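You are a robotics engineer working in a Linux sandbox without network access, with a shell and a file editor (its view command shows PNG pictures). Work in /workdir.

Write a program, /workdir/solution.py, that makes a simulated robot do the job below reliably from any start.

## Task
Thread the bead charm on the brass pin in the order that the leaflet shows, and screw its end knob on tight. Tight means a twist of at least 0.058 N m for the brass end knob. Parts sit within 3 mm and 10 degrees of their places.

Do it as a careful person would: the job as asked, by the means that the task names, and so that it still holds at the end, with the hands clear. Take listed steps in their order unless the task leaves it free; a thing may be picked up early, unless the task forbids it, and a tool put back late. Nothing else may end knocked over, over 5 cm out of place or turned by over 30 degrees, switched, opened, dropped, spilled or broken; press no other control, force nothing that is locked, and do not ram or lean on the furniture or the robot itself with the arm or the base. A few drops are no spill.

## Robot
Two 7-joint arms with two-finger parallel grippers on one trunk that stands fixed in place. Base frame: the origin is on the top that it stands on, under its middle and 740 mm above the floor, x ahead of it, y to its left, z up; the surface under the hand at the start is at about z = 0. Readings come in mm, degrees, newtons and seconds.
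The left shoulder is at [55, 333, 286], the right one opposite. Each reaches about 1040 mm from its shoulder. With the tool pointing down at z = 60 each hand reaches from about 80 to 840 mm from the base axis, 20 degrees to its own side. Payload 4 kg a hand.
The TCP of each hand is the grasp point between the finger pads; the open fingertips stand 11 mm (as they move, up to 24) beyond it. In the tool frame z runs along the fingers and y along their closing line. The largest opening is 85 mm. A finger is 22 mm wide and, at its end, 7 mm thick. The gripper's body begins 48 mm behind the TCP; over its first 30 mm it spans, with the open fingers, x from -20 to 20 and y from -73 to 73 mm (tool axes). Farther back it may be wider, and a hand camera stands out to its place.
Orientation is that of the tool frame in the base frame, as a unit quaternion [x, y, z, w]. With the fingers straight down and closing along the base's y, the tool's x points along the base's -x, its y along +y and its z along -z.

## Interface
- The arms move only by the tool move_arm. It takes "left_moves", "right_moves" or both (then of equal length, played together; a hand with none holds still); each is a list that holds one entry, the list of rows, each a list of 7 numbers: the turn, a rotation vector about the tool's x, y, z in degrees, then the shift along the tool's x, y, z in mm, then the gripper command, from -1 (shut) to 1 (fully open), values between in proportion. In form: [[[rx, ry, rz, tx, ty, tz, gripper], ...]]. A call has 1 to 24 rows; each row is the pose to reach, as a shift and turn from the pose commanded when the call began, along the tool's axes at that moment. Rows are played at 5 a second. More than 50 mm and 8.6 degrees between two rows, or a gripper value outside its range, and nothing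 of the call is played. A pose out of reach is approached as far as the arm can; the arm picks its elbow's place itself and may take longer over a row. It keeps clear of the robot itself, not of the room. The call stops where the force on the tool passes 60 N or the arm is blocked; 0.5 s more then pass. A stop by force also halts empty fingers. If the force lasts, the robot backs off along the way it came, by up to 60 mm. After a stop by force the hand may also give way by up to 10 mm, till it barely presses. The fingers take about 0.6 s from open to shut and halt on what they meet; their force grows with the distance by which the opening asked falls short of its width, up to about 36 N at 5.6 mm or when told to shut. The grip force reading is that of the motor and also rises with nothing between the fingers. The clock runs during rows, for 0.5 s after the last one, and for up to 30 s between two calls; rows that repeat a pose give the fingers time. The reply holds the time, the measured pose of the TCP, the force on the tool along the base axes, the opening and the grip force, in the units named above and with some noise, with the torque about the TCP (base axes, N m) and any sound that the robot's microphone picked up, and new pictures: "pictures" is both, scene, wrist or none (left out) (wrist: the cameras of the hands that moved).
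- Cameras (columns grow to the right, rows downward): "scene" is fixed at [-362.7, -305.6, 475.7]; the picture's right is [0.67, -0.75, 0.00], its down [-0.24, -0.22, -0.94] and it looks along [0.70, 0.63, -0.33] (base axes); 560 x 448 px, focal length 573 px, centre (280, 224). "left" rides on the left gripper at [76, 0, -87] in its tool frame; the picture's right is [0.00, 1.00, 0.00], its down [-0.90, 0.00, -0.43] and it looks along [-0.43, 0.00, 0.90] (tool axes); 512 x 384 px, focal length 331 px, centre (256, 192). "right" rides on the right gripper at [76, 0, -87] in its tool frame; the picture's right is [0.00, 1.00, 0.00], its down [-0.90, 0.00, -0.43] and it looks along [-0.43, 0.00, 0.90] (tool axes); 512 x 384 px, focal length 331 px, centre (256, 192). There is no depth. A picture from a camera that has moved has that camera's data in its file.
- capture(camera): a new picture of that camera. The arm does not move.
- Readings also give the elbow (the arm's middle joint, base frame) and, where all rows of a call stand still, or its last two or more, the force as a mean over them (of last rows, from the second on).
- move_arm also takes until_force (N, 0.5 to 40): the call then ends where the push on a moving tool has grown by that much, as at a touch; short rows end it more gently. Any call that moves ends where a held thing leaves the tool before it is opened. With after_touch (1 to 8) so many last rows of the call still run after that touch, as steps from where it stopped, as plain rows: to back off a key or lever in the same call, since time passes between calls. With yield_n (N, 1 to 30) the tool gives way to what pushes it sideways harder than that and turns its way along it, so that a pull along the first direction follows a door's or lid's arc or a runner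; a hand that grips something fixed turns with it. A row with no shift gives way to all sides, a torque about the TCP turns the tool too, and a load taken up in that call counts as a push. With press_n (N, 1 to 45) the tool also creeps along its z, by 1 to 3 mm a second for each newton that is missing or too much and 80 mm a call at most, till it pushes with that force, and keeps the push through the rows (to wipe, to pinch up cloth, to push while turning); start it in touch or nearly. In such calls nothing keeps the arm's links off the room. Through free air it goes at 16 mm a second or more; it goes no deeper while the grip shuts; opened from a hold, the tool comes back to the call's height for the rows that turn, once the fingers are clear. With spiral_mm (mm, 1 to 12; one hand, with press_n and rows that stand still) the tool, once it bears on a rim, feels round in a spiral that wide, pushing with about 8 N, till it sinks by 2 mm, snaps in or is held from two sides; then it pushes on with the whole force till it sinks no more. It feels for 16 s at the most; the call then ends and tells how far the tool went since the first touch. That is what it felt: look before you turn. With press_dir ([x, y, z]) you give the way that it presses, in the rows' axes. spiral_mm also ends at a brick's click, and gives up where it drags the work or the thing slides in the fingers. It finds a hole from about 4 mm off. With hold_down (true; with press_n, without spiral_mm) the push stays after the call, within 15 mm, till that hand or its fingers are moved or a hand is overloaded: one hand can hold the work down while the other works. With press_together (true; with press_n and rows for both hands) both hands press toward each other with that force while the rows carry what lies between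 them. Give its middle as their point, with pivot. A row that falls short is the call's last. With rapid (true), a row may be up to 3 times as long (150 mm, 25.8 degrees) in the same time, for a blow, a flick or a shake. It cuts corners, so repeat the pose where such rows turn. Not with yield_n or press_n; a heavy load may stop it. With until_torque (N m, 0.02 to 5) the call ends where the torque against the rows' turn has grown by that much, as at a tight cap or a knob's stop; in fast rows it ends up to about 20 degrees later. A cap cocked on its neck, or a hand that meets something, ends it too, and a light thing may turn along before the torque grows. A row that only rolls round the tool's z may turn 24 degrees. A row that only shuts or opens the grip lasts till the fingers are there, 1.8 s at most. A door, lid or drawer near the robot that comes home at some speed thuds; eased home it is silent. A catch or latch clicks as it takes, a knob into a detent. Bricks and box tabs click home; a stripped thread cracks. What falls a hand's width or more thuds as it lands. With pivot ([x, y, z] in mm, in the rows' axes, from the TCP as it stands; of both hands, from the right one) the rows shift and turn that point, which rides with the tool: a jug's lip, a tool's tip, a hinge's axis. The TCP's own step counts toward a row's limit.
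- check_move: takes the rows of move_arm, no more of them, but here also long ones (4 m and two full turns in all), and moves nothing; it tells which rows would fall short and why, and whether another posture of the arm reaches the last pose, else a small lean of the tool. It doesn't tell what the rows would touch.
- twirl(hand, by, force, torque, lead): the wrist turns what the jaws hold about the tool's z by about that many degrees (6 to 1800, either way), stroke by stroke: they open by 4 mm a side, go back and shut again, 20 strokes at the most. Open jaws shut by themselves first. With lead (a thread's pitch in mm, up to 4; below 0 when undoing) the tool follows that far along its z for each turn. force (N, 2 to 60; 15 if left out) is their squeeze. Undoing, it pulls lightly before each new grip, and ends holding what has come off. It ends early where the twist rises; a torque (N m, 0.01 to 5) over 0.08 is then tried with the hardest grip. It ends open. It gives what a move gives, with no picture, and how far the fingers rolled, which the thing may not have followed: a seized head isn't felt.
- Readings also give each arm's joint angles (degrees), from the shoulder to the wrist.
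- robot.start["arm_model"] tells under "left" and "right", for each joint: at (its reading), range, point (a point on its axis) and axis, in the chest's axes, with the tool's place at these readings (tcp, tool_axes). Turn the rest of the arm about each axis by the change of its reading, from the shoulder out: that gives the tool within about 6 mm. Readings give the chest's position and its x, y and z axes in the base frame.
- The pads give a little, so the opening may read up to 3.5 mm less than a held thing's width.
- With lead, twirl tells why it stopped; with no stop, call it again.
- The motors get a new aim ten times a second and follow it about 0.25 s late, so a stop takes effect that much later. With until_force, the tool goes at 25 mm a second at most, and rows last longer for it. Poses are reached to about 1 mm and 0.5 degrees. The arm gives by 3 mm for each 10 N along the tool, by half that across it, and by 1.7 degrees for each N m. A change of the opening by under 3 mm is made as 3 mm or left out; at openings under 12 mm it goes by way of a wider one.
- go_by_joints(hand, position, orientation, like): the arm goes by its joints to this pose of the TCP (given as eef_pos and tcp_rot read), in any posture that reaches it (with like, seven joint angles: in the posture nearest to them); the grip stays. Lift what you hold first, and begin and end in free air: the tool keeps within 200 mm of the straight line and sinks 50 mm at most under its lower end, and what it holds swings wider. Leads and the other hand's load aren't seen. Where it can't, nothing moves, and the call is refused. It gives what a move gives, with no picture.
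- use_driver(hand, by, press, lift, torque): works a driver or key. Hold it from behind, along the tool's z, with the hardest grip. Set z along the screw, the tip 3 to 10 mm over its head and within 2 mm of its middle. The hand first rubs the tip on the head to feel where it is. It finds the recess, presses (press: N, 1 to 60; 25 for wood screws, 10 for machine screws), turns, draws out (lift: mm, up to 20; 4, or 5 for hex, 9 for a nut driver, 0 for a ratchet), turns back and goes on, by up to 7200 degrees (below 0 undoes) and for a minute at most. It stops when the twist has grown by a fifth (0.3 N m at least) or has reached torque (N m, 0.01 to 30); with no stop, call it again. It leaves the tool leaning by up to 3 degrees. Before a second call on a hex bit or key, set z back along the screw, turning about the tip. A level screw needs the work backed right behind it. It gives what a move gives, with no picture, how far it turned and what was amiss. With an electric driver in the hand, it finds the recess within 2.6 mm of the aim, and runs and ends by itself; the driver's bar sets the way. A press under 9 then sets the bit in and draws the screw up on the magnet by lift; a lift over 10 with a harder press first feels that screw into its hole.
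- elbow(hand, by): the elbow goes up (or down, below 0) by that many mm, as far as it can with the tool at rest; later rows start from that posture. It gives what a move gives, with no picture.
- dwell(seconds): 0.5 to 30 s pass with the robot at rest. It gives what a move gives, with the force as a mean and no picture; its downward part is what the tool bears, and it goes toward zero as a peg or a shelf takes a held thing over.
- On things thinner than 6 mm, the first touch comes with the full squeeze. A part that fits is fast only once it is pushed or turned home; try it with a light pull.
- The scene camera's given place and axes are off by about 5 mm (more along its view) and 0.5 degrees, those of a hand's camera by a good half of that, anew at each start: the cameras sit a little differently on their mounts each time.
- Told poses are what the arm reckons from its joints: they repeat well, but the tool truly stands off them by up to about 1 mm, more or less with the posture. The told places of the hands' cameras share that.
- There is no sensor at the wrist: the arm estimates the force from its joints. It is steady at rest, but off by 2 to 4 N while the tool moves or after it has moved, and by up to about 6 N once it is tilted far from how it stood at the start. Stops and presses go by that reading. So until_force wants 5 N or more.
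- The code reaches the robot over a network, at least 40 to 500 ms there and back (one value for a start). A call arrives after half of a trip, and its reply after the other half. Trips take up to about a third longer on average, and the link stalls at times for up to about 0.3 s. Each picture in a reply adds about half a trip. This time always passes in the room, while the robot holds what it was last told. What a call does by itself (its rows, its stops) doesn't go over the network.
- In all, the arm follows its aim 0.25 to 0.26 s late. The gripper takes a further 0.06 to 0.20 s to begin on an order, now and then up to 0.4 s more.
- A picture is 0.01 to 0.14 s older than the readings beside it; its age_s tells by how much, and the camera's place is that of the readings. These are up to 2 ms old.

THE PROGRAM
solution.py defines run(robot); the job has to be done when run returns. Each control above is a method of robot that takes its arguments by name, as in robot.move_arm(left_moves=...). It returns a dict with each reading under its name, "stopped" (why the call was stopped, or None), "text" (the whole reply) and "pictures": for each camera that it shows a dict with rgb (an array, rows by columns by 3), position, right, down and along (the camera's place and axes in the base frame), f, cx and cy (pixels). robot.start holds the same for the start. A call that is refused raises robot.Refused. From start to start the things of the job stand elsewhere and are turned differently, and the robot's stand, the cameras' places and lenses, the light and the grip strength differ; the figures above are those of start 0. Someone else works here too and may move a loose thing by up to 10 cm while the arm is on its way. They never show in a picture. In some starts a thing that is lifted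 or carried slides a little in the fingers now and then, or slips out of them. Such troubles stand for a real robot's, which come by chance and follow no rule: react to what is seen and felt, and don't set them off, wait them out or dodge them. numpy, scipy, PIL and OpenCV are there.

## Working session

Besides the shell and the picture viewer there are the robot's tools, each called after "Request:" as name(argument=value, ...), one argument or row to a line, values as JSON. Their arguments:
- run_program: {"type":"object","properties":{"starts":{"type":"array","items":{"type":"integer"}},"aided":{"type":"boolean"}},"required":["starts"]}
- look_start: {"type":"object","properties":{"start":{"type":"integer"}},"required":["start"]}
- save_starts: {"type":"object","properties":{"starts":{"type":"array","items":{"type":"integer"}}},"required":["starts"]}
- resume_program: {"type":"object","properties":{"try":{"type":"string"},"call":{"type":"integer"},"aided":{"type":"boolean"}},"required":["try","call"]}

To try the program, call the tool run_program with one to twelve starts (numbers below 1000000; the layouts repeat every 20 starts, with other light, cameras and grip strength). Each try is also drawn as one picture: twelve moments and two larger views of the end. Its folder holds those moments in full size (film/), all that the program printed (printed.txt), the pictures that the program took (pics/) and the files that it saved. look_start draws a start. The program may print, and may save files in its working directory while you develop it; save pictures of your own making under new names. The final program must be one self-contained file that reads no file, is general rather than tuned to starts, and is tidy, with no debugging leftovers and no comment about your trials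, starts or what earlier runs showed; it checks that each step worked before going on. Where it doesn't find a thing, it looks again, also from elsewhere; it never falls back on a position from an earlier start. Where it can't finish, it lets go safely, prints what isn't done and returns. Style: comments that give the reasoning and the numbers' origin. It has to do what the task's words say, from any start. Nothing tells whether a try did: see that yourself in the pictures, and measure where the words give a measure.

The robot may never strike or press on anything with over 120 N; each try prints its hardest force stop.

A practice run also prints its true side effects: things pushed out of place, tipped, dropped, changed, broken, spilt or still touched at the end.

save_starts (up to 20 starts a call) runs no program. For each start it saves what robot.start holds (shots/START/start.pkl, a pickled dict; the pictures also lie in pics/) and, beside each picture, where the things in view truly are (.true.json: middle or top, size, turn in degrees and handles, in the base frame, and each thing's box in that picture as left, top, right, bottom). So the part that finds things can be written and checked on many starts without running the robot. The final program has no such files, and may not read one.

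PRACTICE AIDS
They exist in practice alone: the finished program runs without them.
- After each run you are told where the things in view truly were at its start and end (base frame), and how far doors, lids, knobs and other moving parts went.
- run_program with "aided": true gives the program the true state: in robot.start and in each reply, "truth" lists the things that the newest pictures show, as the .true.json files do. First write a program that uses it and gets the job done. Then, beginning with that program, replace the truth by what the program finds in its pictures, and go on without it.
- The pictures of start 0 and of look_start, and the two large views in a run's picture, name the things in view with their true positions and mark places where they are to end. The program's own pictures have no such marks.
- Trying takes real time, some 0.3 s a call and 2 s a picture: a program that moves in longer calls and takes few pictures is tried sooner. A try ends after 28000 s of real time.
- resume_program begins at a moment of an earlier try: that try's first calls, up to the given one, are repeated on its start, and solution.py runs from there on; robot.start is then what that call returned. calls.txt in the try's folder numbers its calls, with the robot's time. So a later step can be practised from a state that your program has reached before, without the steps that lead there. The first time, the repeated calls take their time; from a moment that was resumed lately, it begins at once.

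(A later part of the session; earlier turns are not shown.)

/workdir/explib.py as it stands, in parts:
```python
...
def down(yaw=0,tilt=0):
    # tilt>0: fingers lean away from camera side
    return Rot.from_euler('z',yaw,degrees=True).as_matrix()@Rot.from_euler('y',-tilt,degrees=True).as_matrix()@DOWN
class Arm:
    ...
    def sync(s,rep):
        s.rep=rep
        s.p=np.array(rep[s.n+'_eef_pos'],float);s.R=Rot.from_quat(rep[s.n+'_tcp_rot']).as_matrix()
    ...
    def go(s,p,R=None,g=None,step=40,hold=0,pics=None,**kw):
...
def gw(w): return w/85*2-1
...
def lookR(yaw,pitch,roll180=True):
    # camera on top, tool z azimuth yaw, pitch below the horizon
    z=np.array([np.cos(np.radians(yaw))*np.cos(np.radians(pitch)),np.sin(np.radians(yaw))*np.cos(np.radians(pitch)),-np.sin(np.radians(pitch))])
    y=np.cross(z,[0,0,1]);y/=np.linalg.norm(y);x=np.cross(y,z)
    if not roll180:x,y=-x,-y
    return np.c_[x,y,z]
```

```bash
cd /workdir && cat explib.py solution.py cam.py truth.py mont.py calib1.py plantest.py
```

```text
import numpy as np, cv2
from scipy.spatial.transform import Rotation as Rot
DOWN=np.array([[-1.,0,0],[0,1,0],[0,0,-1]])
def down(yaw=0,tilt=0):
    # tilt>0: fingers lean away from camera side
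    return Rot.from_euler('z',yaw,degrees=True).as_matrix()@Rot.from_euler('y',-tilt,degrees=True).as_matrix()@DOWN
class Arm:
    def __init__(s,robot,name):
        s.r=robot;s.n=name;s.g=1.0;s.sync(robot.start)
    def sync(s,rep):
        s.rep=rep
        s.p=np.array(rep[s.n+'_eef_pos'],float);s.R=Rot.from_quat(rep[s.n+'_tcp_rot']).as_matrix()
    def rows(s,p,R,g,step=40,ang=8):
        d=s.R.T@(np.array(p,float)-s.p);w=Rot.from_matrix(s.R.T@R).as_rotvec(degrees=True)
        n=max(1,int(np.ceil(max(np.linalg.norm(d)/step,np.linalg.norm(w)/ang))))
        return [[*(w*k/n).tolist(),*(d*k/n).tolist(),g] for k in range(1,n+1)]
    def go(s,p,R=None,g=None,step=40,hold=0,pics=None,**kw):
        R=s.R if R is None else R
        if g is not None:s.g=g
        while True:
            rows=s.rows(p,R,s.g,step)
            last=len(rows)+hold<=24
            rows=rows+[rows[-1]]*hold if last else rows[:20]
            k=dict(kw)
            if last and pics:k['pictures']=pics
            rep=s.r.move_arm(**{s.n+'_moves':[rows]},**k)
            e=np.array(rows[-1]);s.p=s.p+s.R@e[3:6];s.R=s.R@Rot.from_rotvec(e[:3],degrees=True).as_matrix();s.rep=rep
            if rep['stopped'] or any(x in kw for x in('press_n','yield_n')):
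                s.sync(rep);break
            if last:break
        print(s.n,'t',rep['clock'],'cmd',np.round(s.p,1),'at',rep[s.n+'_eef_pos'],rep[s.n+'_tcp_rot'],'F',rep[s.n+'_wrist_force'],'T',rep[s.n+'_torque'],'w',rep[s.n+'_width'],rep[s.n+'_finger_force'],'J',rep[s.n+'_joint angles'],'stop',rep['stopped'])
        return rep
def gw(w): return w/85*2-1
def fk(model,chest,q):
    R=np.eye(3);t=np.zeros(3);pts=[];axs=[]
    for p,a,at,v in zip(model['point'],model['axis'],model['at'],q):
        p=R@np.array(p)+t;a=R@np.array(a);pts.append(p+chest);axs.append(a)
        S=Rot.from_rotvec(a/np.linalg.norm(a)*np.radians(v-at)).as_matrix()
        R=S@R;t=S@(t-p)+p
    return R@np.array(model['tcp'])+t+chest,R@np.array(model['tool_axes']).T,np.array(pts),np.array(axs)
def ik(model,chest,p,R,q0,n=60):
    q=np.array(q0,float)
    for i in range(n):
        P,RR,pts,axs=fk(model,chest,q)
        e=np.r_[(np.array(p)-P)/300,Rot.from_matrix(R@RR.T).as_rotvec()]
        J=np.r_[np.cross(axs,P-pts).T/300,axs.T]
        dq=np.degrees(J.T@np.linalg.solve(J@J.T+1e-3*np.eye(6),e));q+=dq/max(1,np.abs(dq).max()/15)
        if np.abs(e).max()<1e-4:break
    return (q+180)%360-180
def jump(robot,A,p,R,q0):
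    m=robot.start['arm_model'][A.n];c=np.array(robot.start['chest position'])
    q=ik(m,c,p,R,q0)
    r=robot.go_by_joints(hand=A.n,position=list(map(float,p)),orientation=Rot.from_matrix(R).as_quat().tolist(),like=q.tolist())
    A.sync(r);print('jump',A.n,r['clock'],np.round(q),r[A.n+'_joint angles'],r[A.n+'_eef_pos'],r['stopped']);return r
def lookR(yaw,pitch,roll180=True):
    # camera on top, tool z azimuth yaw, pitch below the horizon
    z=np.array([np.cos(np.radians(yaw))*np.cos(np.radians(pitch)),np.sin(np.radians(yaw))*np.cos(np.radians(pitch)),-np.sin(np.radians(pitch))])
    y=np.cross(z,[0,0,1]);y/=np.linalg.norm(y);x=np.cross(y,z)
    if not roll180:x,y=-x,-y
    return np.c_[x,y,z]
import numpy as np, cv2
from scipy.spatial.transform import Rotation as Rot
DOWN=np.array([[-1.,0,0],[0,1,0],[0,0,-1]])
def down(yaw=0,tilt=0):
    # tilt>0: fingers lean away from camera side
    return Rot.from_euler('z',yaw,degrees=True).as_matrix()@Rot.from_euler('y',-tilt,degrees=True).as_matrix()@DOWN
class Arm:
    def __init__(s,robot,name):
        s.r=robot;s.n=name;s.g=1.0;s.sync(robot.start)
    def sync(s,rep):
        s.rep=rep
        s.p=np.array(rep[s.n+'_eef_pos'],float);s.R=Rot.from_quat(rep[s.n+'_tcp_rot']).as_matrix()
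    def rows(s,p,R,g,step=40,ang=8):
        d=s.R.T@(np.array(p,float)-s.p);w=Rot.from_matrix(s.R.T@R).as_rotvec(degrees=True)
        n=max(1,int(np.ceil(max(np.linalg.norm(d)/step,np.linalg.norm(w)/ang))))
        return [[*(w*k/n).tolist(),*(d*k/n).tolist(),g] for k in range(1,n+1)]
    def go(s,p,R=None,g=None,step=40,hold=0,pics=None,**kw):
        R=s.R if R is None else R
        if g is not None:s.g=g
        while True:
            rows=s.rows(p,R,s.g,step)
            last=len(rows)+hold<=24
            rows=rows+[rows[-1]]*hold if last else rows[:20]
            k=dict(kw)
            if last and pics:k['pictures']=pics
            rep=s.r.move_arm(**{s.n+'_moves':[rows]},**k)
            e=np.array(rows[-1]);s.p=s.p+s.R@e[3:6];s.R=s.R@Rot.from_rotvec(e[:3],degrees=True).as_matrix();s.rep=rep
            if rep['stopped'] or any(x in kw for x in('press_n','yield_n')):
                s.sync(rep);break
            if last:break
        print(s.n,'t',rep['clock'],'cmd',np.round(s.p,1),'at',rep[s.n+'_eef_pos'],rep[s.n+'_tcp_rot'],'F',rep[s.n+'_wrist_force'],'T',rep[s.n+'_torque'],'w',rep[s.n+'_width'],rep[s.n+'_finger_force'],'J',rep[s.n+'_joint angles'],'stop',rep['stopped'])
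        return rep
def gw(w): return w/85*2-1
def fk(model,chest,q):
    R=np.eye(3);t=np.zeros(3);pts=[];axs=[]
    for p,a,at,v in zip(model['point'],model['axis'],model['at'],q):
        p=R@np.array(p)+t;a=R@np.array(a);pts.append(p+chest);axs.append(a)
        S=Rot.from_rotvec(a/np.linalg.norm(a)*np.radians(v-at)).as_matrix()
        R=S@R;t=S@(t-p)+p
    return R@np.array(model['tcp'])+t+chest,R@np.array(model['tool_axes']).T,np.array(pts),np.array(axs)
def ik(model,chest,p,R,q0,n=60):
    q=np.array(q0,float)
    for i in range(n):
        P,RR,pts,axs=fk(model,chest,q)
        e=np.r_[(np.array(p)-P)/300,Rot.from_matrix(R@RR.T).as_rotvec()]
        J=np.r_[np.cross(axs,P-pts).T/300,axs.T]
        dq=np.degrees(J.T@np.linalg.solve(J@J.T+1e-3*np.eye(6),e));q+=dq/max(1,np.abs(dq).max()/15)
        if np.abs(e).max()<1e-4:break
    return (q+180)%360-180
def jump(robot,A,p,R,q0):
    m=robot.start['arm_model'][A.n];c=np.array(robot.start['chest position'])
    q=ik(m,c,p,R,q0)
    r=robot.go_by_joints(hand=A.n,position=list(map(float,p)),orientation=Rot.from_matrix(R).as_quat().tolist(),like=q.tolist())
    A.sync(r);print('jump',A.n,r['clock'],np.round(q),r[A.n+'_joint angles'],r[A.n+'_eef_pos'],r['stopped']);return r
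def lookR(yaw,pitch,roll180=True):
    # camera on top, tool z azimuth yaw, pitch below the horizon
    z=np.array([np.cos(np.radians(yaw))*np.cos(np.radians(pitch)),np.sin(np.radians(yaw))*np.cos(np.radians(pitch)),-np.sin(np.radians(pitch))])
    y=np.cross(z,[0,0,1]);y/=np.linalg.norm(y);x=np.cross(y,z)
    if not roll180:x,y=-x,-y
    return np.c_[x,y,z]
def run(robot):
    L=Arm(robot,'left');Rr=Arm(robot,'right')
    Rr.go([330,-250,380],down(0))
    jump(robot,Rr,[320,-100,300],lookR(90,10),[0,30,0,110,0,0,0]);Rr.go([340,-20,310],lookR(90,-15))
    jump(robot,L,[340,200,280],down(180),[30,10,0,100,0,70,-30])
    for yaw,w in((180,85),(180,30),(90,30),(90,85),(135,0)):
        L.go([340,200,280],down(yaw),g=gw(w),hold=3);robot.capture(camera='right')
    Rr.go([340,-200,400],lookR(90,10))
    for p,R in [([420,100,230],down(200)),([420,100,100],down(200)),([250,0,230],down(250)),([250,0,100],down(250)),([250,100,230],down(270)),([400,250,230],down(270)),([400,250,230],down(180)),([400,250,230],down(90)),([400,250,230],down(90,25)),([400,380,230],down(90,25))]:
        L.go(p,R)
    r=L.go([400,480,230],down(90,25),until_force=6,step=5);print(r['text'])
    L.go([400,300,230],down(90,25))
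    L.go([400,200,230],down(90))
    r=robot.elbow(hand='left',by=-30);print(r['text'])
import json,numpy as np,cv2
def load(f):
    d=json.load(open(f.replace('.png','.json')));d={k:(np.array(v) if isinstance(v,list) else v) for k,v in d.items()}
    d['rgb']=cv2.imread(f)[...,::-1].copy();return d
def proj(c,P):
    d=np.asarray(P,float)-c['position'];z=d@c['along']
    return np.stack([c['cx']+c['f']*(d@c['right'])/z,c['cy']+c['f']*(d@c['down'])/z],-1)
def ray(c,u,v):
    d=c['along']+(u-c['cx'])/c['f']*c['right']+(v-c['cy'])/c['f']*c['down'];return d/np.linalg.norm(d)
def hit(c,u,v,z=0):
    d=ray(c,u,v);return c['position']+d*(z-c['position'][2])/d[2]
def top(c,x0,x1,y0,y1,z=0,s=1):
    X,Y=np.meshgrid(np.arange(x1,x0,-1/s),np.arange(y1,y0,-1/s),indexing='ij')
    uv=proj(c,np.stack([X,Y,X*0+z],-1)).astype(np.float32)
    return cv2.remap(c['rgb'],uv[...,0],uv[...,1],cv2.INTER_LINEAR)
import json,pickle,numpy as np
def truth(i):
    T={}
    for c in ['scene','left','right']:
        for t in json.load(open(f'shots/{i}/pics/000_{c}.true.json'))['things']:
            T[(t['name'],tuple(t['centre']))]=t
    return list(T.values())
import sys, cv2, numpy as np
def mont(files,out,cols,scale=1):
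    ims=[cv2.imread(f) if isinstance(f,str) else f for f in files]
    h=max(i.shape[0] for i in ims); w=max(i.shape[1] for i in ims)
    rows=(len(ims)+cols-1)//cols
    M=np.zeros((rows*h,cols*w,3),np.uint8)
    for k,i in enumerate(ims):
        M[k//cols*h:k//cols*h+i.shape[0],k%cols*w:k%cols*w+i.shape[1]]=i
    if scale!=1: M=cv2.resize(M,None,fx=scale,fy=scale,interpolation=cv2.INTER_CUBIC if scale>1 else cv2.INTER_AREA)
    cv2.imwrite(out,M)
if __name__=='__main__':
    mont(sys.argv[4:],sys.argv[1],int(sys.argv[2]),float(sys.argv[3]))
def crop(f,x,y,r=40,s=6):
    im=cv2.imread(f) if isinstance(f,str) else f
    im=cv2.copyMakeBorder(im,r,r,r,r,cv2.BORDER_CONSTANT)
    x=int(round(x));y=int(round(y))
    return cv2.resize(im[y:y+2*r,x:x+2*r],None,fx=s,fy=s,interpolation=cv2.INTER_CUBIC)
def bright(im,g=0.6): return (255*(im/255.)**g).astype(np.uint8)
import pickle,numpy as np,cv2
from scipy.spatial.transform import Rotation as Rot
from scipy.optimize import minimize,least_squares
from truth import truth
np.set_printoptions(precision=2,suppress=True,linewidth=200)
def sample(img,uv):
    sh=uv.shape[:-1];f=uv.reshape(-1,2).astype(np.float32);n=len(f);f=np.pad(f,((0,-n%1024),(0,0))).reshape(-1,1024,2)
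    o=cv2.remap(img,f,None,cv2.INTER_LINEAR,borderMode=cv2.BORDER_REPLICATE);return o.reshape(-1,*img.shape[2:])[:n].reshape(*sh,*img.shape[2:])
# edges: start,end (x, y beyond the pad face, z), direction to the brighter side
def edges(e):
    return [((-11+e[0],0,5),(-11+e[0],0,-18),(0,-1,0)),((-5,0,11+e[1]),(6,0,11+e[1]),(0,-1,0)),((11,1.3+e[2],5),(11,1.3+e[2],-23),(0,1,0)),
      ((11,2.5,-26.5+e[3]),(11,6.3,-26.5+e[3]),(0,0,1)),((11,7.5+e[4],2),(11,7.5+e[4],-23),(0,-1,0))]
def model(g,e):
    P=[];Q=[];D=[]
    for a,b,n in edges(e):
        for s in(-1,1):
            p=np.linspace(a,b,10)+[0,g,0];P.append(p*[1,s,1]);Q.append(np.tile(np.array(n)*[1,s,1],(10,1)));D.append(np.tile((np.array(b)-a)*[1,s,1],(10,1)))
    return map(np.concatenate,(P,Q,D))
class C:
    def __init__(s,st,h):
        c=s.c=st['pictures'][h];s.R=Rot.from_quat(st[h+'_tcp_rot']).as_matrix();s.p=np.array(st[h+'_eef_pos']);s.g=42.6
        s.pos=s.R.T@(c['position']-s.p);s.A=s.R.T@np.c_[c['right'],c['down'],c['along']]
        s.img=cv2.GaussianBlur(np.log(c['rgb'].astype(np.float32).mean(2)+20),(0,0),.8)
    def pr(s,P,d):
        q=(P-s.pos-d[...,None,:3])@s.A;return q[...,:2]/q[...,2:]*330.7+[255.5,191.5]
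    def score(s,d,e,w=1):
        P,Q,D=model(s.g,e);z=np.zeros(3);u=s.pr(P,z);t=s.pr(P+D*.01,z)-u;n=t[:,::-1]*[1,-1];n/=np.linalg.norm(n,axis=1)[:,None];n*=np.sign(((s.pr(P+Q*.1,z)-u)*n).sum(1))[:,None]
        u=s.pr(P,d);return np.tanh((sample(s.img,u+n*w)-sample(s.img,u-n*w))/.6).mean(-1)
    def fit(s,e,d=None):
        steps=[(1,9,2),(.4,3,1),(.15,3,1),(.05,3,1)] if d is None else [(.15,3,1),(.05,3,1)]
        d=np.zeros(3) if d is None else d
        for st,n,w in steps:
            G=d+st*np.stack(np.meshgrid(*[np.arange(-n,n+1)]*3),-1).reshape(-1,3);sc=s.score(G,e,w);d=G[sc.argmax()]
        return d,sc.max()
if __name__=='__main__':
    S=[pickle.load(open(f'shots/{i}/start.pkl','rb')) for i in range(20)]
    cs=[C(s,h) for s in S for h in('left','right')];e=np.zeros(5)
    for it in range(6):
        ds=[c.fit(e,None if it<2 else ds[k][0]) for k,c in enumerate(cs)]
        for k in range(5):
            v=np.arange(-1.5,1.5,.05);sc=[np.mean([c.score(d[0],e+np.eye(5)[k]*x) for c,d in zip(cs,ds)]) for x in v];e[k]+=v[np.argmax(sc)]
        D=np.array([d[0] for d in ds]);print(e,D.mean(0),D.std(0),np.mean([d[1] for d in ds]),np.min([d[1] for d in ds]))
    pickle.dump((e,D),open('calib.pkl','wb'));print(np.c_[D,[d[1] for d in ds]][:12])
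import pickle,sys,time
exec(''.join(open(f'src/{f}.py').read() for f in('a_head','b_arm','c_bench')))
from truth import truth
np.set_printoptions(precision=0,suppress=True,linewidth=200)
class O:pass
def setup(i):
    job=O();job.robot=O();job.robot.start=pickle.load(open(f'shots/{i}/start.pkl','rb'))
    arms={n:Arm(job,n) for n in('left','right')};b=job.bench=Bench(arms);T=truth(i)
    b.pin=np.array([t for t in T if t['name']=='brass bead pin'][0]['centre'][:2]);b.wall=b.pin[1]+263
    lf=[t for t in T if t['name']=='leaflet'];b.leaflet=lf[0]['centre'][0]-96-8 if lf else b.pin[0]+175
    pegs=[]
    for t in T:
        if t['name']=='bead board':
            b.boards.append(cv2.boxPoints((t['centre'][:2],(104,160),t['yaw'])).astype(np.float32))
            a=np.radians(t['yaw']);u=np.array([np.cos(a),np.sin(a)]);v=np.array([-u[1],u[0]])
            pegs+=[np.array(t['centre'][:2])+u*p+v*q for p in(-26,26) for q in(-52,0,52)]
        if t['name'].startswith('large') or 'knob' in t['name']:
            p=O();p.centre=np.array(t['centre']);p.kind=O();p.kind.radius=t['size'][0]/2;p.kind.height=t['size'][2];b.parts[t['name'].split()[-2]]=p
    b.pegs=np.array([g for g in pegs if all(np.linalg.norm(g-p.centre[:2])>4 for p in b.parts.values())]).reshape(-1,2)
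    return job,arms,b
def setq(a,pose,like):
    a.joints=a.posture(pose,like);a.tcp=np.array(pose[:3],float);a.frame=orientation(pose[3],pose[4]);a.yaw=pose[3]
if __name__=='__main__':
  for i in range(20):
    job,arms,b=setup(i);L,R=arms['left'],arms['right'];px,py=b.pin
    setq(R,[340,py-420,330,-90,-60],[0,10,0,110,-60,60,60])
    ok=R.can_follow(np.array([[[px,py-250,260,-90,-82],[px,py-115,148,-90,-82]]]))
    out=[]
    b.stack=29
    for n in['turquoise','china','agate','walnut','jade','amber','obsidian','end']:
        p=b.parts[n];res=''
        for like in([30,10,10,110,0,60,-100],[60,15,45,110,-10,60,-80]):
            setq(L,[px,py,TRAVEL,270,0],like)
            yaw,tilt=[v.ravel().astype(float) for v in np.meshgrid(np.arange(0,400,10),np.arange(-5,36,5))]
            c=p.kind.height/2-1.7;t=np.radians(np.abs(tilt));a0=c/(np.cos(t)+np.sin(t));bb=np.maximum(a0,11-.4*np.abs(tilt));a=np.minimum((c-bb*np.sin(t))/np.cos(t),7.5)
            off=np.c_[np.sign(tilt)*(11-bb),0*a,FINGERTIP-a]
            poses=np.c_[p.centre-(orientation(yaw,tilt)@off[...,None])[...,0],yaw,tilt]
            room=b.hand_room(poses,2*p.kind.radius+8,p)
            k=np.where(room>1)[0]
            if len(k)==0: res+=f' nohand({room.max():.1f})';break
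            up=poses[k].copy();up[:,2]=TRAVEL;pin=up.copy();pin[:,:2]=b.pin;pin[:,3]=270;low=pin.copy();low[:,2]=125
            g=L.can_follow(np.stack([up,poses[k],up,pin,low],1));k=k[g]
            if len(k): j=k[np.argmin(np.abs(tilt[k])-0.1*np.minimum(room[k],5))];res+=f' t{tilt[j]:.0f}/r{min(room[j],9):.0f}'
            else: res+=' X'
        out.append(n[:3]+res);del b.parts[n];b.stack+=p.kind.height
    print(i,ok,' | '.join(out))
```

```bash
cd /workdir && ls runs/* && for r in runs/00[34]*; do echo $r; cut -c1-200 $r/calls.txt | tail -70; done
```

```text
runs/002_start0:
calls.txt
film
film.png
pics
printed.txt
solution.py

runs/003_start9:
calls.txt
film
film.png
pics
printed.txt
solution.py

runs/004_start9:
calls.txt
film
film.png
pics
printed.txt
solution.py

runs/005_start9:
calls.txt
film
film.png
pics
printed.txt
solution.py

runs/006_start9:
calls.txt
film
film.png
pics
printed.txt
solution.py
runs/003_start9
1 3.2 s move_arm
2 14.5 s go_by_joints
3 25.3 s go_by_joints
4 25.6 s capture
5 27.2 s move_arm
6 29.6 s move_arm
7 31.4 s move_arm
8 32.7 s move_arm
9 33.1 s capture
10 34.2 s move_arm
11 36.1 s move_arm
12 38.2 s move_arm
13 39.5 s move_arm
14 40.5 s move_arm
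15 43.1 s move_arm
16 44.2 s move_arm
17 44.7 s capture
18 47.2 s move_arm
19 47.6 s capture
20 50.1 s move_arm
21 50.5 s capture
22 52.6 s move_arm
23 54.4 s move_arm
runs/004_start9
61 142.6 s move_arm
62 143.0 s capture
63 146.3 s move_arm
64 149.5 s move_arm
65 149.8 s capture
66 151.7 s move_arm
67 153.1 s move_arm
68 155.0 s move_arm
69 156.6 s move_arm
70 158.2 s move_arm
71 159.9 s move_arm
72 161.7 s move_arm
73 163.6 s move_arm
74 165.3 s move_arm
75 167.1 s move_arm
76 168.1 s move_arm
77 168.5 s capture
78 171.8 s move_arm
79 174.2 s move_arm
80 174.5 s capture
81 176.6 s move_arm
82 178.0 s move_arm
83 180.5 s move_arm
84 182.8 s move_arm
85 185.2 s move_arm
86 187.0 s move_arm
87 189.0 s move_arm
88 191.5 s move_arm
89 193.9 s move_arm
90 195.8 s move_arm
91 196.8 s move_arm
92 197.2 s capture
93 200.5 s move_arm
94 202.1 s move_arm
95 202.4 s capture
96 204.3 s move_arm
97 205.5 s move_arm
98 207.3 s move_arm
99 209.4 s move_arm
100 211.1 s move_arm
101 212.8 s move_arm
102 215.2 s move_arm
103 217.7 s move_arm
104 219.1 s move_arm
105 221.7 s move_arm
106 222.8 s move_arm
107 223.2 s capture
108 226.5 s move_arm
109 227.5 s move_arm
110 227.7 s capture
111 229.6 s move_arm
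112 230.8 s move_arm
113 233.4 s move_arm
114 235.5 s move_arm
115 237.8 s move_arm
116 239.5 s move_arm
117 241.5 s move_arm
118 243.4 s move_arm
119 244.8 s move_arm
120 246.6 s move_arm
121 247.6 s move_arm
122 248.0 s capture
123 251.9 s move_arm
124 252.3 s capture
125 259.8 s twirl
126 260.1 s capture
127 263.3 s twirl
128 263.6 s capture
129 266.8 s twirl
130 267.0 s capture
```

```bash
cd /workdir && sed -n '/^def run/,$p' runs/004_start9/solution.py; tail -60 runs/004_start9/printed.txt | cut -c1-700; ls runs/004_start9/pics | tail; cat runs/003_start9/printed.txt | head -20 | cut -c1-300;  sed -n '/^def run/,$p' runs/003_start9/solution.py
```

```text
def run(robot):
    L=Arm(robot,'left');Rr=Arm(robot,'right')
    Rr.go([330,-250,380],down(0))
    jump(robot,Rr,[320,-100,300],lookR(90,10),[0,30,0,110,0,0,0])
    jump(robot,L,[332,113,300],down(90),[30,10,0,100,0,70,0])
    L.go([332,113,300],down(90),g=gw(36))
    items=[(332,113,8),(441,188,10),(357,397,11),(458,50,9),(216,121,10),(449,253,9),(378,123,7),(402,211,8)]
    for k,(x,y,z) in enumerate(items):
        Rr.go([320,-60,220],lookR(90,0))
        L.go([x,y,230],down(90),g=gw(36))
        L.go([x,y,90],pics='wrist')
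        L.go([x,y,26],step=20)
        L.go([x,y,26],g=-1,hold=3)
        L.go([x,y,205])
        L.go([320,183,205])
        Rr.go([320,100,170],lookR(90,0))
        L.go([320,183,197],pics='wrist');robot.capture(camera='right')
        if k==7:break
        r=L.go([320,183,175],down(90),step=2,until_force=5)
        if r['stopped']:
            robot.capture(camera='right')
            r=robot.move_arm(left_moves=[[[0,0,0,0,0,0,-1]]*3],press_n=6,spiral_mm=3,pictures='wrist');print(r['text']);L.sync(r);robot.capture(camera='right')
        r=L.go([L.p[0],L.p[1],[122,122,122,128,145,160,172][k]],down(90),step=4,until_force=6);robot.capture(camera='right')
        r=L.go(L.p,g=gw(36),hold=3);print(k,r.get('heard'))
        L.go([320,183,230])
    r=L.go([320,183,175],down(90),step=1,until_force=5,pics='wrist');robot.capture(camera='right');print(r['text'])
    for i in range(3):
        r=robot.twirl(hand='left',by=720,force=20,torque=0.07,lead=0.7);print(r['text']);robot.capture(camera='right')
right_finger_force: 0.1
right_joint angles: [-14.6, 85.4, -52.4, 131.6, 62.6, -42.8, 42.0]
right_elbow: [463.2, -443.0, 323.9]
the left upper arm leant on something, up to 30 N
chest position: [-0.1, 0.0, 285.6]
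chest axes: [[1.0, 0.0, 0.0], [0.0, 1.0, 0.0], [0.0, 0.0, 1.0]]
stops so far: 5, the hardest at 60 N
stopped: the arm was blocked (upper arm on something outside); the commanded pose is now the measured one
fingers rolled: 122.0
strokes: 2
clock: 263.3
left_eef_pos: [319.0, 182.3, 187.4]
left_tcp_rot: [0.433, 0.901, 0.003, 0.001]
left_wrist_force: [1.9, 0.7, -2.3]
left_torque: [-0.08, 0.54, 0.16]
left_width: 15.7
left_finger_force: 18.9
left_joint angles: [-22.9, 18.8, -65.1, 121.3, 22.1, 52.6, 176.5]
left_elbow: [176.1, 388.8, 686.1]
right_eef_pos: [320.1, 99.6, 168.6]
right_tcp_rot: [0.5, 0.502, 0.499, -0.499]
right_wrist_force: [-1.7, 1.3, 3.7]
right_torque: [-0.44, 0.3, -0.23]
right_width: 85.1
right_finger_force: 0.1
right_joint angles: [-14.6, 85.4, -52.4, 131.6, 62.6, -42.8, 42.0]
right_elbow: [463.2, -443.0, 323.9]
the left upper arm leant on something, up to 44 N
chest position: [-0.1, 0.0, 285.6]
chest axes: [[1.0, 0.0, 0.0001], [0.0, 1.0, 0.0002], [-0.0001, -0.0002, 1.0]]
hardest press of base, trunk or arm so far: 37 N
stops so far: 6, the hardest at 60 N
stopped: the arm was blocked (upper arm on something outside); the commanded pose is now the measured one
fingers rolled: 0.0
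strokes: 1
clock: 266.8
left_eef_pos: [319.0, 181.7, 189.1]
left_tcp_rot: [0.439, 0.898, 0.007, 0.004]
left_wrist_force: [-0.2, -0.1, -3.0]
left_torque: [0.17, 0.26, 0.03]
left_width: 15.7
left_finger_force: 19.8
left_joint angles: [-23.3, 18.8, -66.0, 121.2, 22.7, 52.9, 176.4]
left_elbow: [175.9, 390.0, 686.2]
right_eef_pos: [320.1, 99.5, 168.6]
right_tcp_rot: [0.5, 0.502, 0.499, -0.499]
right_wrist_force: [-1.6, 1.3, 3.5]
right_torque: [-0.41, 0.32, -0.22]
right_width: 85.1
right_finger_force: 0.1
right_joint angles: [-14.6, 85.4, -52.4, 131.6, 62.6, -42.8, 42.0]
right_elbow: [463.2, -443.0, 323.9]
the left upper arm leant on something, up to 40 N
chest position: [-0.1, -0.1, 285.6]
chest axes: [[1.0, 0.0, 0.0001], [0.0, 1.0, 0.0004], [-0.0001, -0.0004, 1.0]]
hardest press of base, trunk or arm so far: 37 N
stops so far: 7, the hardest at 60 N
stopped: the arm was blocked (upper arm on something outside); the commanded pose is now the measured one
fingers rolled: 0.0
strokes: 1
151_left.json
151_left.png
152_right.json
152_right.png
154_right.json
154_right.png
157_right.json
157_right.png
159_right.json
159_right.png
right t 3.2 cmd [ 330. -250.  380.] at [330.0, -249.5, 379.7] [0.001, 1.0, 0.0, 0.0] F [-0.8, 0.8, 0.7] T [-0.18, -0.12, 0.1] w 85.1 0.0 J [29.0, -4.8, 11.4, 97.6, 1.0, 87.0, 162.2] stop None
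jump right 14.5 [ -59.   95. -110.  137.   55.   30.   22.] [-58.8, 46.6, -62.7, 137.1, 116.5, -45.3, -29.6] [320.1, -99.2, 299.9] None
jump left 25.3 [ 30.   7.  -9. 101.   1.  73.  50.] [27.1, 7.2, -12.7, 100.4, 1.5, 72.7, 49.6] [331.8, 112.8, 300.1] None
left t 27.2 cmd [332. 113. 300.] at [331.8, 112.9, 300.3] [-0.706, 0.708, 0.0, -0.001] F [1.0, 0.8, -0.6] T [0.09, 0.6, 0.01] w 35.6 0.0 J [27.1, 7.1, -12.7, 100.4, 1.5, 72.7, 49.9] stop None
right t 29.6 cmd [ 320. -100.  200.] at [319.7, -100.8, 200.3] [0.541, 0.542, 0.455, -0.454] F [-3.0, 1.1, 3.1] T [-0.49, -0.03, -0.6] w 85.1 0.1 J [-52.8, 65.9, -52.3, 138.4, 116.3, -33.3, -10.9] stop None
left t 31.4 cmd [332. 113. 120.] at [332.5, 112.9, 119.6] [-0.707, 0.708, 0.001, 0.002] F [1.1, 0.8, -1.1] T [0.01, 0.47, 0.09] w 35.6 0.1 J [31.5, 22.1, -9.0, 120.1, 5.8, 38.2, 45.7] stop None
left t 32.7 cmd [332. 113.  60.] at [332.4, 113.1, 59.7] [-0.707, 0.708, 0.0, 0.001] F [-0.1, 1.4, -0.9] T [-0.03, 0.36, -0.08] w 35.6 0.0 J [33.2, 30.1, -7.1, 123.7, 8.4, 26.6, 43.2] stop None
left t 34.2 cmd [332. 113.  26.] at [333.0, 112.5, 25.3] [-0.707, 0.708, 0.0, 0.002] F [2.3, 0.5, -2.5] T [0.04, 0.44, -0.04] w 35.6 0.1 J [34.4, 35.3, -5.5, 124.8, 9.8, 20.2, 42.0] stop None
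left t 36.1 cmd [332. 113.  26.] at [333.0, 113.2, 26.0] [-0.707, 0.708, 0.0, 0.002] F [2.8, -0.2, -1.7] T [0.19, 0.48, -0.09] w 17.6 20.1 J [34.4, 35.2, -5.5, 125.0, 9.8, 20.1, 42.0] stop None
left t 38.2 cmd [332. 113. 210.] at [331.8, 113.4, 210.7] [-0.706, 0.708, -0.002, 0.002] F [0.2, 0.0, -0.2] T [0.21, 0.06, -0.22] w 17.6 19.7 J [28.2, 12.5, -12.4, 112.0, 3.5, 55.6, 47.8] stop None
left t 39.5 cmd [320. 183. 210.] at [320.5, 183.5, 209.7] [-0.706, 0.708, -0.002, 0.002] F [0.9, -0.1, -0.8] T [-0.07, 0.23, -0.1] w 17.6 20.1 J [20.3, 6.3, -9.9, 119.9, 1.6, 53.7, 59.0] stop None
left t 40.5 cmd [320. 183. 198.] at [320.5, 182.9, 197.9] [-0.706, 0.708, 0.0, 0.002] F [-0.1, 0.1, 0.0] T [0.07, 0.13, -0.08] w 17.6 20.0 J [20.5, 7.6, -9.9, 121.0, 2.0, 51.4, 58.5] stop None
right t 43.1 cmd [320. 100. 150.] at [318.9, 99.3, 150.0] [-0.499, -0.501, -0.499, 0.501] F [-1.4, 0.8, 3.9] T [-0.64, 0.18, -0.15] w 85.1 0.0 J [-16.7, 91.1, -53.7, 130.1, 63.9, -38.8, 45.3] stop None
left t 44.2 cmd [320. 183. 190.] at [320.6, 183.0, 189.3] [-0.706, 0.708, 0.0, 0.002] F [0.3, 0.1, -0.8] T [0.2, 0.12, 0.24] w 17.6 19.9 J [20.6, 8.5, -10.0, 122.0, 2.2, 49.7, 58.3] stop None
left t 47.2 cmd [320. 183. 175.] at [320.6, 183.4, 174.5] [-0.706, 0.708, 0.0, 0.002] F [-0.6, -1.3, -1.5] T [0.27, -0.07, -0.11] w 17.6 19.6 J [20.7, 10.1, -9.9, 123.6, 2.7, 46.4, 57.8] stop None
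clock: 47.2
left_eef_pos: [320.6, 183.4, 174.5]
left_tcp_rot: [-0.706, 0.708, 0.0, 0.002]
left_wrist_force: [-0.6, -1.3, -1.5]
left_torque: [0.27, -0.07, -0.11]
def run(robot):
    L=Arm(robot,'left');Rr=Arm(robot,'right')
    Rr.go([330,-250,380],down(0))
    jump(robot,Rr,[320,-100,300],lookR(90,10),[0,30,0,110,0,0,0])
    jump(robot,L,[332,113,300],down(90),[30,10,0,100,0,70,0])
    robot.capture(camera='right')
    L.go([332,113,300],down(90),g=gw(36),pics='both')
    Rr.go([320,-100,200],lookR(90,10))
    L.go([332,113,120],down(90),pics='wrist')
    L.go([332,113,60],down(90),pics='wrist');robot.capture(camera='right')
    L.go([332,113,26],down(90),pics='wrist')
    L.go([332,113,26],down(90),g=-1,hold=3,pics='both')
    L.go([332,113,210],down(90),pics='wrist')
    L.go([320,183,210],down(90))
    L.go([320,183,198],down(90),pics='wrist')
    Rr.go([320,100,150],lookR(90,0),pics='wrist')
    L.go([320,183,190],down(90),pics='wrist');robot.capture(camera='right')
    r=L.go([320,183,175],down(90),step=2,until_force=5,pics='wrist');robot.capture(camera='right');print(r['text'])
    if r['stopped']:
        r=robot.move_arm(left_moves=[[[0,0,0,0,0,0,-1]]*3],press_n=6,spiral_mm=3,pictures='wrist');print(r['text']);L.sync(r);robot.capture(camera='right')
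    r=L.go([L.p[0],L.p[1],145],down(90),step=4,until_force=6,pics='wrist');robot.capture(camera='right')
    r=L.go(L.p,g=gw(36),hold=3,pics='both');print(r['text'])
    L.go([320,183,250],pics='both')
```

```bash
cd /workdir && cp explib.py solution.py && cat >> solution.py <<'EOF'
def brief(r):
    print('\n'.join(l for l in r['text'].split('\n') if not l.startswith(('right','chest'))));print()
def run(robot):
    L=Arm(robot,'left');Rr=Arm(robot,'right');L.g=-1
    Rr.go([320,30,170],lookR(90,0))
    for yaw in (180,270): L.go([320,183,197],down(yaw))
    robot.capture(camera='right')
    r=L.go([320,183,175],down(270),step=1,until_force=5,pics='wrist');robot.capture(camera='right');brief(r)
    for i in range(6):
        r=robot.twirl(hand='left',by=360,force=20,torque=0.07,lead=0.7);brief(r);robot.capture(camera='right')
EOF
```

```text
(no output)
```

Request:
resume_program(
  try="runs/004_start9",
  call=122,
)

```text
start 9: the program ran to its end; ended at 305 s after 18 calls; force stops 1, the hardest at 60 N; side effects: charm knob is still touched; picture: runs/007_start9/film.png
truly, at the start (base frame, mm): large turquoise bead middle [332.0, 113.0, 8.0], turned -179.0 degrees; large china bead middle [441.0, 188.0, 10.0], turned -75.0 degrees; large agate bead middle [357.0, 397.0, 11.0], turned 110.0 degrees; large walnut bead middle [458.0, 50.0, 9.0], turned -8.0 degrees; large jade bead middle [216.0, 121.0, 10.0], turned -112.0 degrees; large amber bead middle [449.0, 253.0, 9.0], turned -10.0 degrees; large obsidian bead middle [378.0, 123.0, 7.0], turned 63.0 degrees; brass end knob middle [402.0, 211.0, 8.0], turned -99.0 degrees; brass bead pin middle [320.0, 183.0, 86.0], turned -90.0 degrees; large glass bead middle [278.0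, 292.0, 21.0], turned -90.0 degrees; bead board middle [330.0, 318.0, 8.0], turned -90.0 degrees; large amethyst bead middle [382.0, 344.0, 19.0], turned -90.0 degrees; large quartz bead middle [278.0, 74.0, 21.0], turned -90.0 degrees; bead board middle [330.0, 48.0, 8.0], turned -90.0 degrees; leaflet middle [591.0, 167.0, 133.0], turned -90.0 degrees; bobbin spindle middle [315.0, -186.0, 47.0], turned -90.0 degrees
truly, at the end (base frame, mm): large turquoise bead middle [320.0, 183.0, 47.0], turned -177.0 degrees; large china bead middle [319.0, 183.0, 65.0], turned -81.0 degrees; large agate bead middle [357.0, 397.0, 11.0], turned 110.0 degrees; large walnut bead middle [320.0, 182.0, 84.0], turned -16.0 degrees; large jade bead middle [319.0, 182.0, 103.0], turned -118.0 degrees; large amber bead middle [319.0, 182.0, 121.0], turned -13.0 degrees; large obsidian bead middle [318.0, 182.0, 138.0], turned 61.0 degrees; brass end knob middle [318.0, 181.0, 178.0], turned -65.0 degrees; brass bead pin middle [319.0, 182.0, 96.0], turned -90.0 degrees; large quartz bead middle [278.0, 74.0, 21.0], turned -90.0 degrees; bead board middle [330.0, 48.0, 8.0], turned -90.0 degrees; large glass bead middle [278.0, 292.0, 21.0], turned -90.0 degrees; bead board middle [330.0, 318.0, 8.0], turned -90.0 degrees; large amethyst bead middle [382.0, 344.0, 19.0], turned -90.0 degrees; bobbin spindle middle [315.0, -186.0, 47.0], turned -90.0 degrees; leaflet middle [591.0, 167.0, 133.0], turned -90.0 degrees
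 trunk or arm so far: 59 N
stops so far: 5, the hardest at 60 N
stopped: the arm was blocked (upper arm on something outside); the commanded pose is now the measured one
fingers rolled: 119.0
strokes: 2

clock: 293.9
left_eef_pos: [317.6, 181.9, 190.5]
left_tcp_rot: [0.455, 0.89, 0.013, 0.006]
left_wrist_force: [0.5, 0.6, -1.9]
left_torque: [0.1, 0.41, -0.16]
left_width: 15.7
left_finger_force: 19.7
left_joint angles: [-23.5, 18.8, -67.5, 121.4, 23.9, 53.4, 176.5]
left_elbow: [175.1, 389.8, 686.0]
the left upper arm leant on something, up to 52 N
hardest press of base, trunk or arm so far: 59 N
stops so far: 6, the hardest at 60 N
stopped: the arm was blocked (upper arm on something outside); the commanded pose is now the measured one
fingers rolled: 0.0
strokes: 1

clock: 297.3
left_eef_pos: [318.1, 181.8, 192.3]
left_tcp_rot: [0.465, 0.885, 0.019, 0.01]
left_wrist_force: [-0.1, 0.4, -2.4]
left_torque: [0.14, 0.42, -0.12]
left_width: 16.0
left_finger_force: 19.9
left_joint angles: [-23.8, 18.7, -68.6, 121.5, 24.8, 53.7, 176.5]
left_elbow: [174.1, 391.0, 686.0]
the left upper arm leant on something, up to 52 N
hardest press of base, trunk or arm so far: 59 N
stops so far: 7, the hardest at 60 N
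stopped: the arm was blocked (upper arm on something outside); the commanded pose is now the measured one
fingers rolled: 0.0
strokes: 1

clock: 300.8
left_eef_pos: [317.9, 180.0, 194.4]
left_tcp_rot: [0.475, 0.879, 0.023, 0.014]
left_wrist_force: [0.5, 1.2, -0.9]
left_torque: [0.1, 0.32, 0.05]
left_width: 16.0
left_finger_force: 19.9
left_joint angles: [-24.1, 18.6, -69.8, 121.5, 25.6, 54.0, 176.6]
left_elbow: [174.1, 391.0, 686.0]
the left upper arm leant on something, up to 50 N
hardest press of base, trunk or arm so far: 59 N
stops so far: 8, the hardest at 60 N
stopped: the arm was blocked (upper arm on something outside); the commanded pose is now the measured one
fingers rolled: 0.0
strokes: 1

clock: 304.3
left_eef_pos: [318.3, 179.2, 196.1]
left_tcp_rot: [0.484, 0.875, 0.028, 0.016]
left_wrist_force: [-0.5, 0.0, -1.4]
left_torque: [0.4, 0.36, -0.13]
left_width: 16.0
left_finger_force: 19.8
left_joint angles: [-24.1, 18.6, -70.6, 121.4, 26.2, 54.3, 176.6]
left_elbow: [172.9, 391.0, 687.0]
the left upper arm leant on something, up to 58 N
hardest press of base, trunk or arm so far: 59 N
stops so far: 9, the hardest at 60 N
stopped: the arm was blocked (upper arm on something outside); the commanded pose is now the measured one
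fingers rolled: 0.0
strokes: 1
```

```bash
cd /workdir && head -80 runs/007_start9/printed.txt | cut -c1-300; tail -20 runs/007_start9/calls.txt; ls runs/007_start9/pics
```

```text
right t 249.3 cmd [320.  30. 170.] at [320.5, 29.4, 170.8] [0.501, 0.501, 0.5, -0.498] F [-2.0, 2.7, 3.5] T [-0.42, 0.22, -0.08] w 85.1 0.1 J [-27.7, 85.0, -50.1, 135.5, 76.5, -37.8, 34.2] stop None
left t 252.5 cmd [320. 183. 197.] at [319.8, 183.8, 196.9] [1.0, -0.002, 0.0, 0.001] F [2.4, 0.3, -1.4] T [0.04, 0.42, 0.03] w 15.7 20.3 J [22.6, 7.5, -7.2, 121.4, 1.1, 51.2, -30.2] stop None
left t 255.7 cmd [320. 183. 197.] at [319.6, 183.7, 196.4] [0.709, 0.705, -0.002, -0.002] F [0.3, 0.2, -0.8] T [0.14, 0.25, -0.06] w 15.7 19.8 J [30.9, 7.4, 2.1, 121.5, -0.5, 51.4, -118.2] stop None
left t 259.9 cmd [320.8 183.2 186.3] at [320.8, 183.2, 186.3] [0.71, 0.705, -0.001, -0.001] F [0.1, 0.1, -0.7] T [0.05, 0.16, 0.18] w 15.7 20.3 J [30.8, 8.5, 2.0, 122.5, -0.6, 49.1, -118.0] stop stopped in row 15 (left hand): the force on the tool changed by as much as was asked; the commanded pose 
clock: 259.9
left_eef_pos: [320.8, 183.2, 186.3]
left_tcp_rot: [0.71, 0.705, -0.001, -0.001]
left_wrist_force: [0.1, 0.1, -0.7]
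left_torque: [0.05, 0.16, 0.18]
left_width: 15.7
left_finger_force: 20.3
left_joint angles: [30.8, 8.5, 2.0, 122.5, -0.6, 49.1, -118.0]
left_elbow: [116.0, 303.1, 702.3]
left joints allow a turn about the tool's z of: [360.0, -60.0]
stops so far: 4, the hardest at 60 N
stopped in row 15 (left hand): the force on the tool changed by as much as was asked; the commanded pose now lies on the row's line, as far along as the tool got

clock: 282.3
left_eef_pos: [318.4, 183.5, 185.3]
left_tcp_rot: [-0.707, 0.708, 0.002, 0.003]
left_wrist_force: [-0.1, 0.7, -0.1]
left_mean force: [0.04, 0.65, -0.15]
left_torque: [-0.08, 0.29, -0.24]
left_width: 25.2
left_finger_force: 0.2
left_joint angles: [8.3, 9.9, -24.4, 122.2, 5.8, 49.2, 54.0]
left_elbow: [129.9, 326.0, 701.1]
stops so far: 4, the hardest at 60 N
fingers rolled: 360.0
strokes: 3

clock: 290.3
left_eef_pos: [318.4, 182.2, 188.4]
left_tcp_rot: [0.446, 0.895, 0.009, 0.003]
left_wrist_force: [0.9, -0.1, 0.0]
left_torque: [0.22, 0.37, -0.08]
left_width: 15.7
left_finger_force: 19.7
left_joint angles: [-23.3, 18.9, -66.4, 121.4, 23.2, 52.9, 176.6]
left_elbow: [176.9, 389.9, 685.9]
the left upper arm leant on something, up to 73 N
hardest press of base, trunk or arm so far: 59 N
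stops so far: 5, the hardest at 60 N
stopped: the arm was blocked (upper arm on something outside); the commanded pose is now the measured one
fingers rolled: 119.0
strokes: 2

clock: 293.9
left_eef_pos: [317.6, 181.9, 190.5]
left_tcp_rot: [0.455, 0.89, 0.013, 0.006]
left_wrist_force: [0.5, 0.6, -1.9]
left_torque: [0.1, 0.41, -0.16]
left_width: 15.7
left_finger_force: 19.7
left_joint angles: [-23.5, 18.8, -67.5, 121.4, 23.9, 53.4, 176.5]
left_elbow: [175.1, 389.8, 686.0]
the left upper arm leant on something, up to 52 N
hardest press of base, trunk or arm so far: 59 N
stops so far: 6, the hardest at 60 N
stopped: the arm was blocked (upper arm on something outside); the commanded pose is now the measured one
fingers rolled: 0.0
strokes: 1

clock: 297.3
left_eef_pos: [318.1, 181.8, 192.3]
left_tcp_rot: [0.465, 0.885, 0.019, 0.01]
left_wrist_force: [-0.1, 0.4, -2.4]
left_torque: [0.14, 0.42, -0.12]
left_width: 16.0
left_finger_force: 19.9
left_joint angles: [-23.8, 18.7, -68.6, 121.5, 24.8, 53.7, 176.5]
left_elbow: [174.1, 391.0, 686.0]
the left upper arm leant on something, up to 52 N
hardest press of base, trunk or arm so far: 59 N
stops so far: 7, the hardest at 60 N
stopped: the arm was blocked (upper arm on something outside); the commanded pose is now the measured one
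fingers rolled: 0.0
strokes: 1

clock: 300.8
121 247.6 s move_arm
122 248.0 s capture
123 249.3 s move_arm
124 252.5 s move_arm
125 255.7 s move_arm
126 255.9 s capture
127 259.9 s move_arm
128 260.3 s capture
129 282.3 s twirl
130 282.6 s capture
131 290.3 s twirl
132 290.6 s capture
133 293.9 s twirl
134 294.1 s capture
135 297.3 s twirl
136 297.6 s capture
137 300.8 s twirl
138 301.1 s capture
139 304.3 s twirl
140 304.6 s capture
150_right.json
150_right.png
155_right.json
155_right.png
156_left.json
156_left.png
157_right.json
157_right.png
160_right.json
160_right.png
162_right.json
162_right.png
164_right.json
164_right.png
167_right.json
167_right.png
169_right.json
169_right.png
171_right.json
171_right.png
```

```bash
cd /workdir && cp explib.py solution.py && cat >> solution.py <<'EOF'
def brief(r):
    print('\n'.join(l for l in r['text'].split('\n') if not l.startswith(('right','chest'))));print({k:v for k,v in r.items() if not k.startswith(('left','right','chest','text','pic','arm_model'))});print()
def run(robot):
    L=Arm(robot,'left');Rr=Arm(robot,'right');L.g=-1
    for t in (0.07,0.07,0.1,0.15,0.25):
        r=robot.twirl(hand='left',by=1800,force=20,torque=t,lead=0.5);brief(r);robot.capture(camera='right');L.sync(r)
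        L.go(L.p,L.R,g=gw(30),hold=2)
        import numpy as np
        yaw=np.degrees(np.arctan2(-L.R[0,1],L.R[1,1]))%360
        for y in np.linspace(yaw,270,3)[1:]:L.go([320,183,L.p[2]],down(y))
EOF
```

```text
(no output)
```

Request:
resume_program(
  try="runs/007_start9",
  call=128,
  aided=true,
)

```text
start 9: the program ran to its end; ended at 363 s after 25 calls; force stops 0; side effects: none; picture: runs/008_start9/film.png
truly, at the start (base frame, mm): large turquoise bead middle [332.0, 113.0, 8.0], turned -179.0 degrees; large china bead middle [441.0, 188.0, 10.0], turned -75.0 degrees; large agate bead middle [357.0, 397.0, 11.0], turned 110.0 degrees; large walnut bead middle [458.0, 50.0, 9.0], turned -8.0 degrees; large jade bead middle [216.0, 121.0, 10.0], turned -112.0 degrees; large amber bead middle [449.0, 253.0, 9.0], turned -10.0 degrees; large obsidian bead middle [378.0, 123.0, 7.0], turned 63.0 degrees; brass end knob middle [402.0, 211.0, 8.0], turned -99.0 degrees; brass bead pin middle [320.0, 183.0, 86.0], turned -90.0 degrees; large glass bead middle [278.0, 292.0, 21.0], turned -90.0 degrees; bead board middle [330.0, 318.0, 8.0], turned -90.0 degrees; large amethyst bead middle [382.0, 344.0, 19.0], turned -90.0 degrees; large quartz bead middle [278.0, 74.0, 21.0], turned -90.0 degrees; bead board middle [330.0, 48.0, 8.0], turned -90.0 degrees; leaflet middle [591.0, 167.0, 133.0], turned -90.0 degrees; bobbin spindle middle [315.0, -186.0, 47.0], turned -90.0 degrees
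truly, at the end (base frame, mm): large turquoise bead middle [320.0, 184.0, 37.0], turned -177.0 degrees; large china bead middle [320.0, 183.0, 55.0], turned -81.0 degrees; large agate bead middle [357.0, 397.0, 11.0], turned 110.0 degrees; large walnut bead middle [320.0, 183.0, 74.0], turned -16.0 degrees; large jade bead middle [320.0, 183.0, 92.0], turned -118.0 degrees; large amber bead middle [320.0, 183.0, 111.0], turned -13.0 degrees; large obsidian bead middle [320.0, 183.0, 127.0], turned 60.0 degrees; brass end knob middle [320.0, 183.0, 167.0], turned 127.0 degrees; brass bead pin middle [320.0, 183.0, 86.0], turned -90.0 degrees; large quartz bead middle [278.0, 74.0, 21.0], turned -90.0 degrees; bead board middle [330.0, 48.0, 8.0], turned -90.0 degrees; large glass bead middle [278.0, 292.0, 21.0], turned -90.0 degrees; bobbin spindle middle [315.0, -186.0, 47.0], turned -90.0 degrees; bead board middle [330.0, 318.0, 8.0], turned -90.0 degrees; large amethyst bead middle [382.0, 344.0, 19.0], turned -90.0 degrees; leaflet middle [591.0, 167.0, 133.0], turned -90.0 degrees
 'size': [21.0, 21.0, 19.0], 'yaw': -118.0, 'tilt': 0, 'foot_top_z': [82.0, 102.0]}, {'name': 'large amber bead', 'centre': [320.0, 183.0, 111.0], 'size': [20.0, 20.0, 18.0], 'yaw': -13.0, 'tilt': 0, 'foot_top_z': [102.0, 120.0]}, {'name': 'large obsidian bead', 'centre': [320.0, 183.0, 127.0], 'size': [17.0, 17.0, 15.0], 'yaw': 60.0, 'tilt': 0, 'foot_top_z': [120.0, 135.0]}, {'name': 'brass end knob', 'centre': [320.0, 183.0, 167.0], 'size': [16.0, 16.0, 17.0], 'yaw': 127.0, 'tilt': 0, 'foot_top_z': [158.0, 175.0]}, {'name': 'brass bead pin', 'centre': [320.0, 183.0, 86.0], 'size': [18.0, 9.0, 155.0], 'yaw': -90.0, 'tilt': 0, 'foot_top_z': [8.0, 163.0]}, {'name': 'large quartz bead',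 'centre': [278.0, 74.0, 21.0], 'size': [16.0, 16.0, 20.0], 'yaw': -90.0, 'tilt': 0, 'foot_top_z': [11.0, 31.0]}, {'name': 'bead board', 'centre': [330.0, 48.0, 8.0], 'size': [104.0, 160.0, 16.0], 'yaw': -90.0, 'tilt': 0, 'foot_top_z': [0.0, 16.0]}, {'name': 'large glass bead', 'centre': [278.0, 292.0, 21.0], 'size': [21.0, 21.0, 19.0], 'yaw': -90.0, 'tilt': 0, 'foot_top_z': [11.0, 30.0]}, {'name': 'bobbin spindle', 'centre': [315.0, -186.0, 47.0], 'size': [24.0, 24.0, 72.0], 'yaw': -90.0, 'tilt': 0, 'foot_top_z': [11.0, 83.0]}, {'name': 'bead board', 'centre': [330.0, 318.0, 8.0], 'size': [104.0, 160.0, 16.0], 'yaw': -90.0, 'tilt': 0, 'foot_top_z': [0.0, 16.0]}, {'name': 'large amethyst bead', 'centre': [382.0, 344.0, 19.0], 'size': [18.0, 18.0, 16.0], 'yaw': -90.0, 'tilt': 0, 'foot_top_z': [11.0, 27.0]}, {'name': 'leaflet', 'centre': [591.0, 167.0, 133.0], 'size': [420.0, 193.0, 265.0], 'yaw': -90.0, 'tilt': 0, 'foot_top_z': [0.0, 265.0]}]}

left t 358.8 cmd [311.4 138.  195.8] at [311.4, 138.0, 195.8] [0.596, 0.803, 0.03, 0.011] F [0.0, 0.7, 0.0] T [-0.2, 0.14, 0.02] w 30.1 0.1 J [-16.6, 27.8, -77.8, 118.4, 35.8, 60.8, 174.0] stop None
left t 360.7 cmd [310.3 125.  197.1] at [310.3, 125.0, 197.1] [0.602, 0.797, 0.032, 0.014] F [-0.1, -0.2, 0.2] T [-0.18, 0.09, -0.22] w 30.1 0.1 J [-13.5, 28.4, -77.2, 117.3, 36.6, 61.6, 172.6] stop stopped in row 2 (left hand): the arm was blocked (upper arm on something outside); the commanded pose is now the measured one
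left t 362.6 cmd [310.2 120.1 198.6] at [310.2, 120.1, 198.6] [0.625, 0.78, 0.034, 0.012] F [-0.7, 0.7, -1.1] T [-0.08, 0.23, 0.11] w 30.1 0.2 J [-12.7, 30.0, -78.7, 116.5, 38.1, 63.4, 173.6] stop stopped in row 2 (left hand): the arm was blocked (upper arm on something outside); the commanded pose is now the measured one
```

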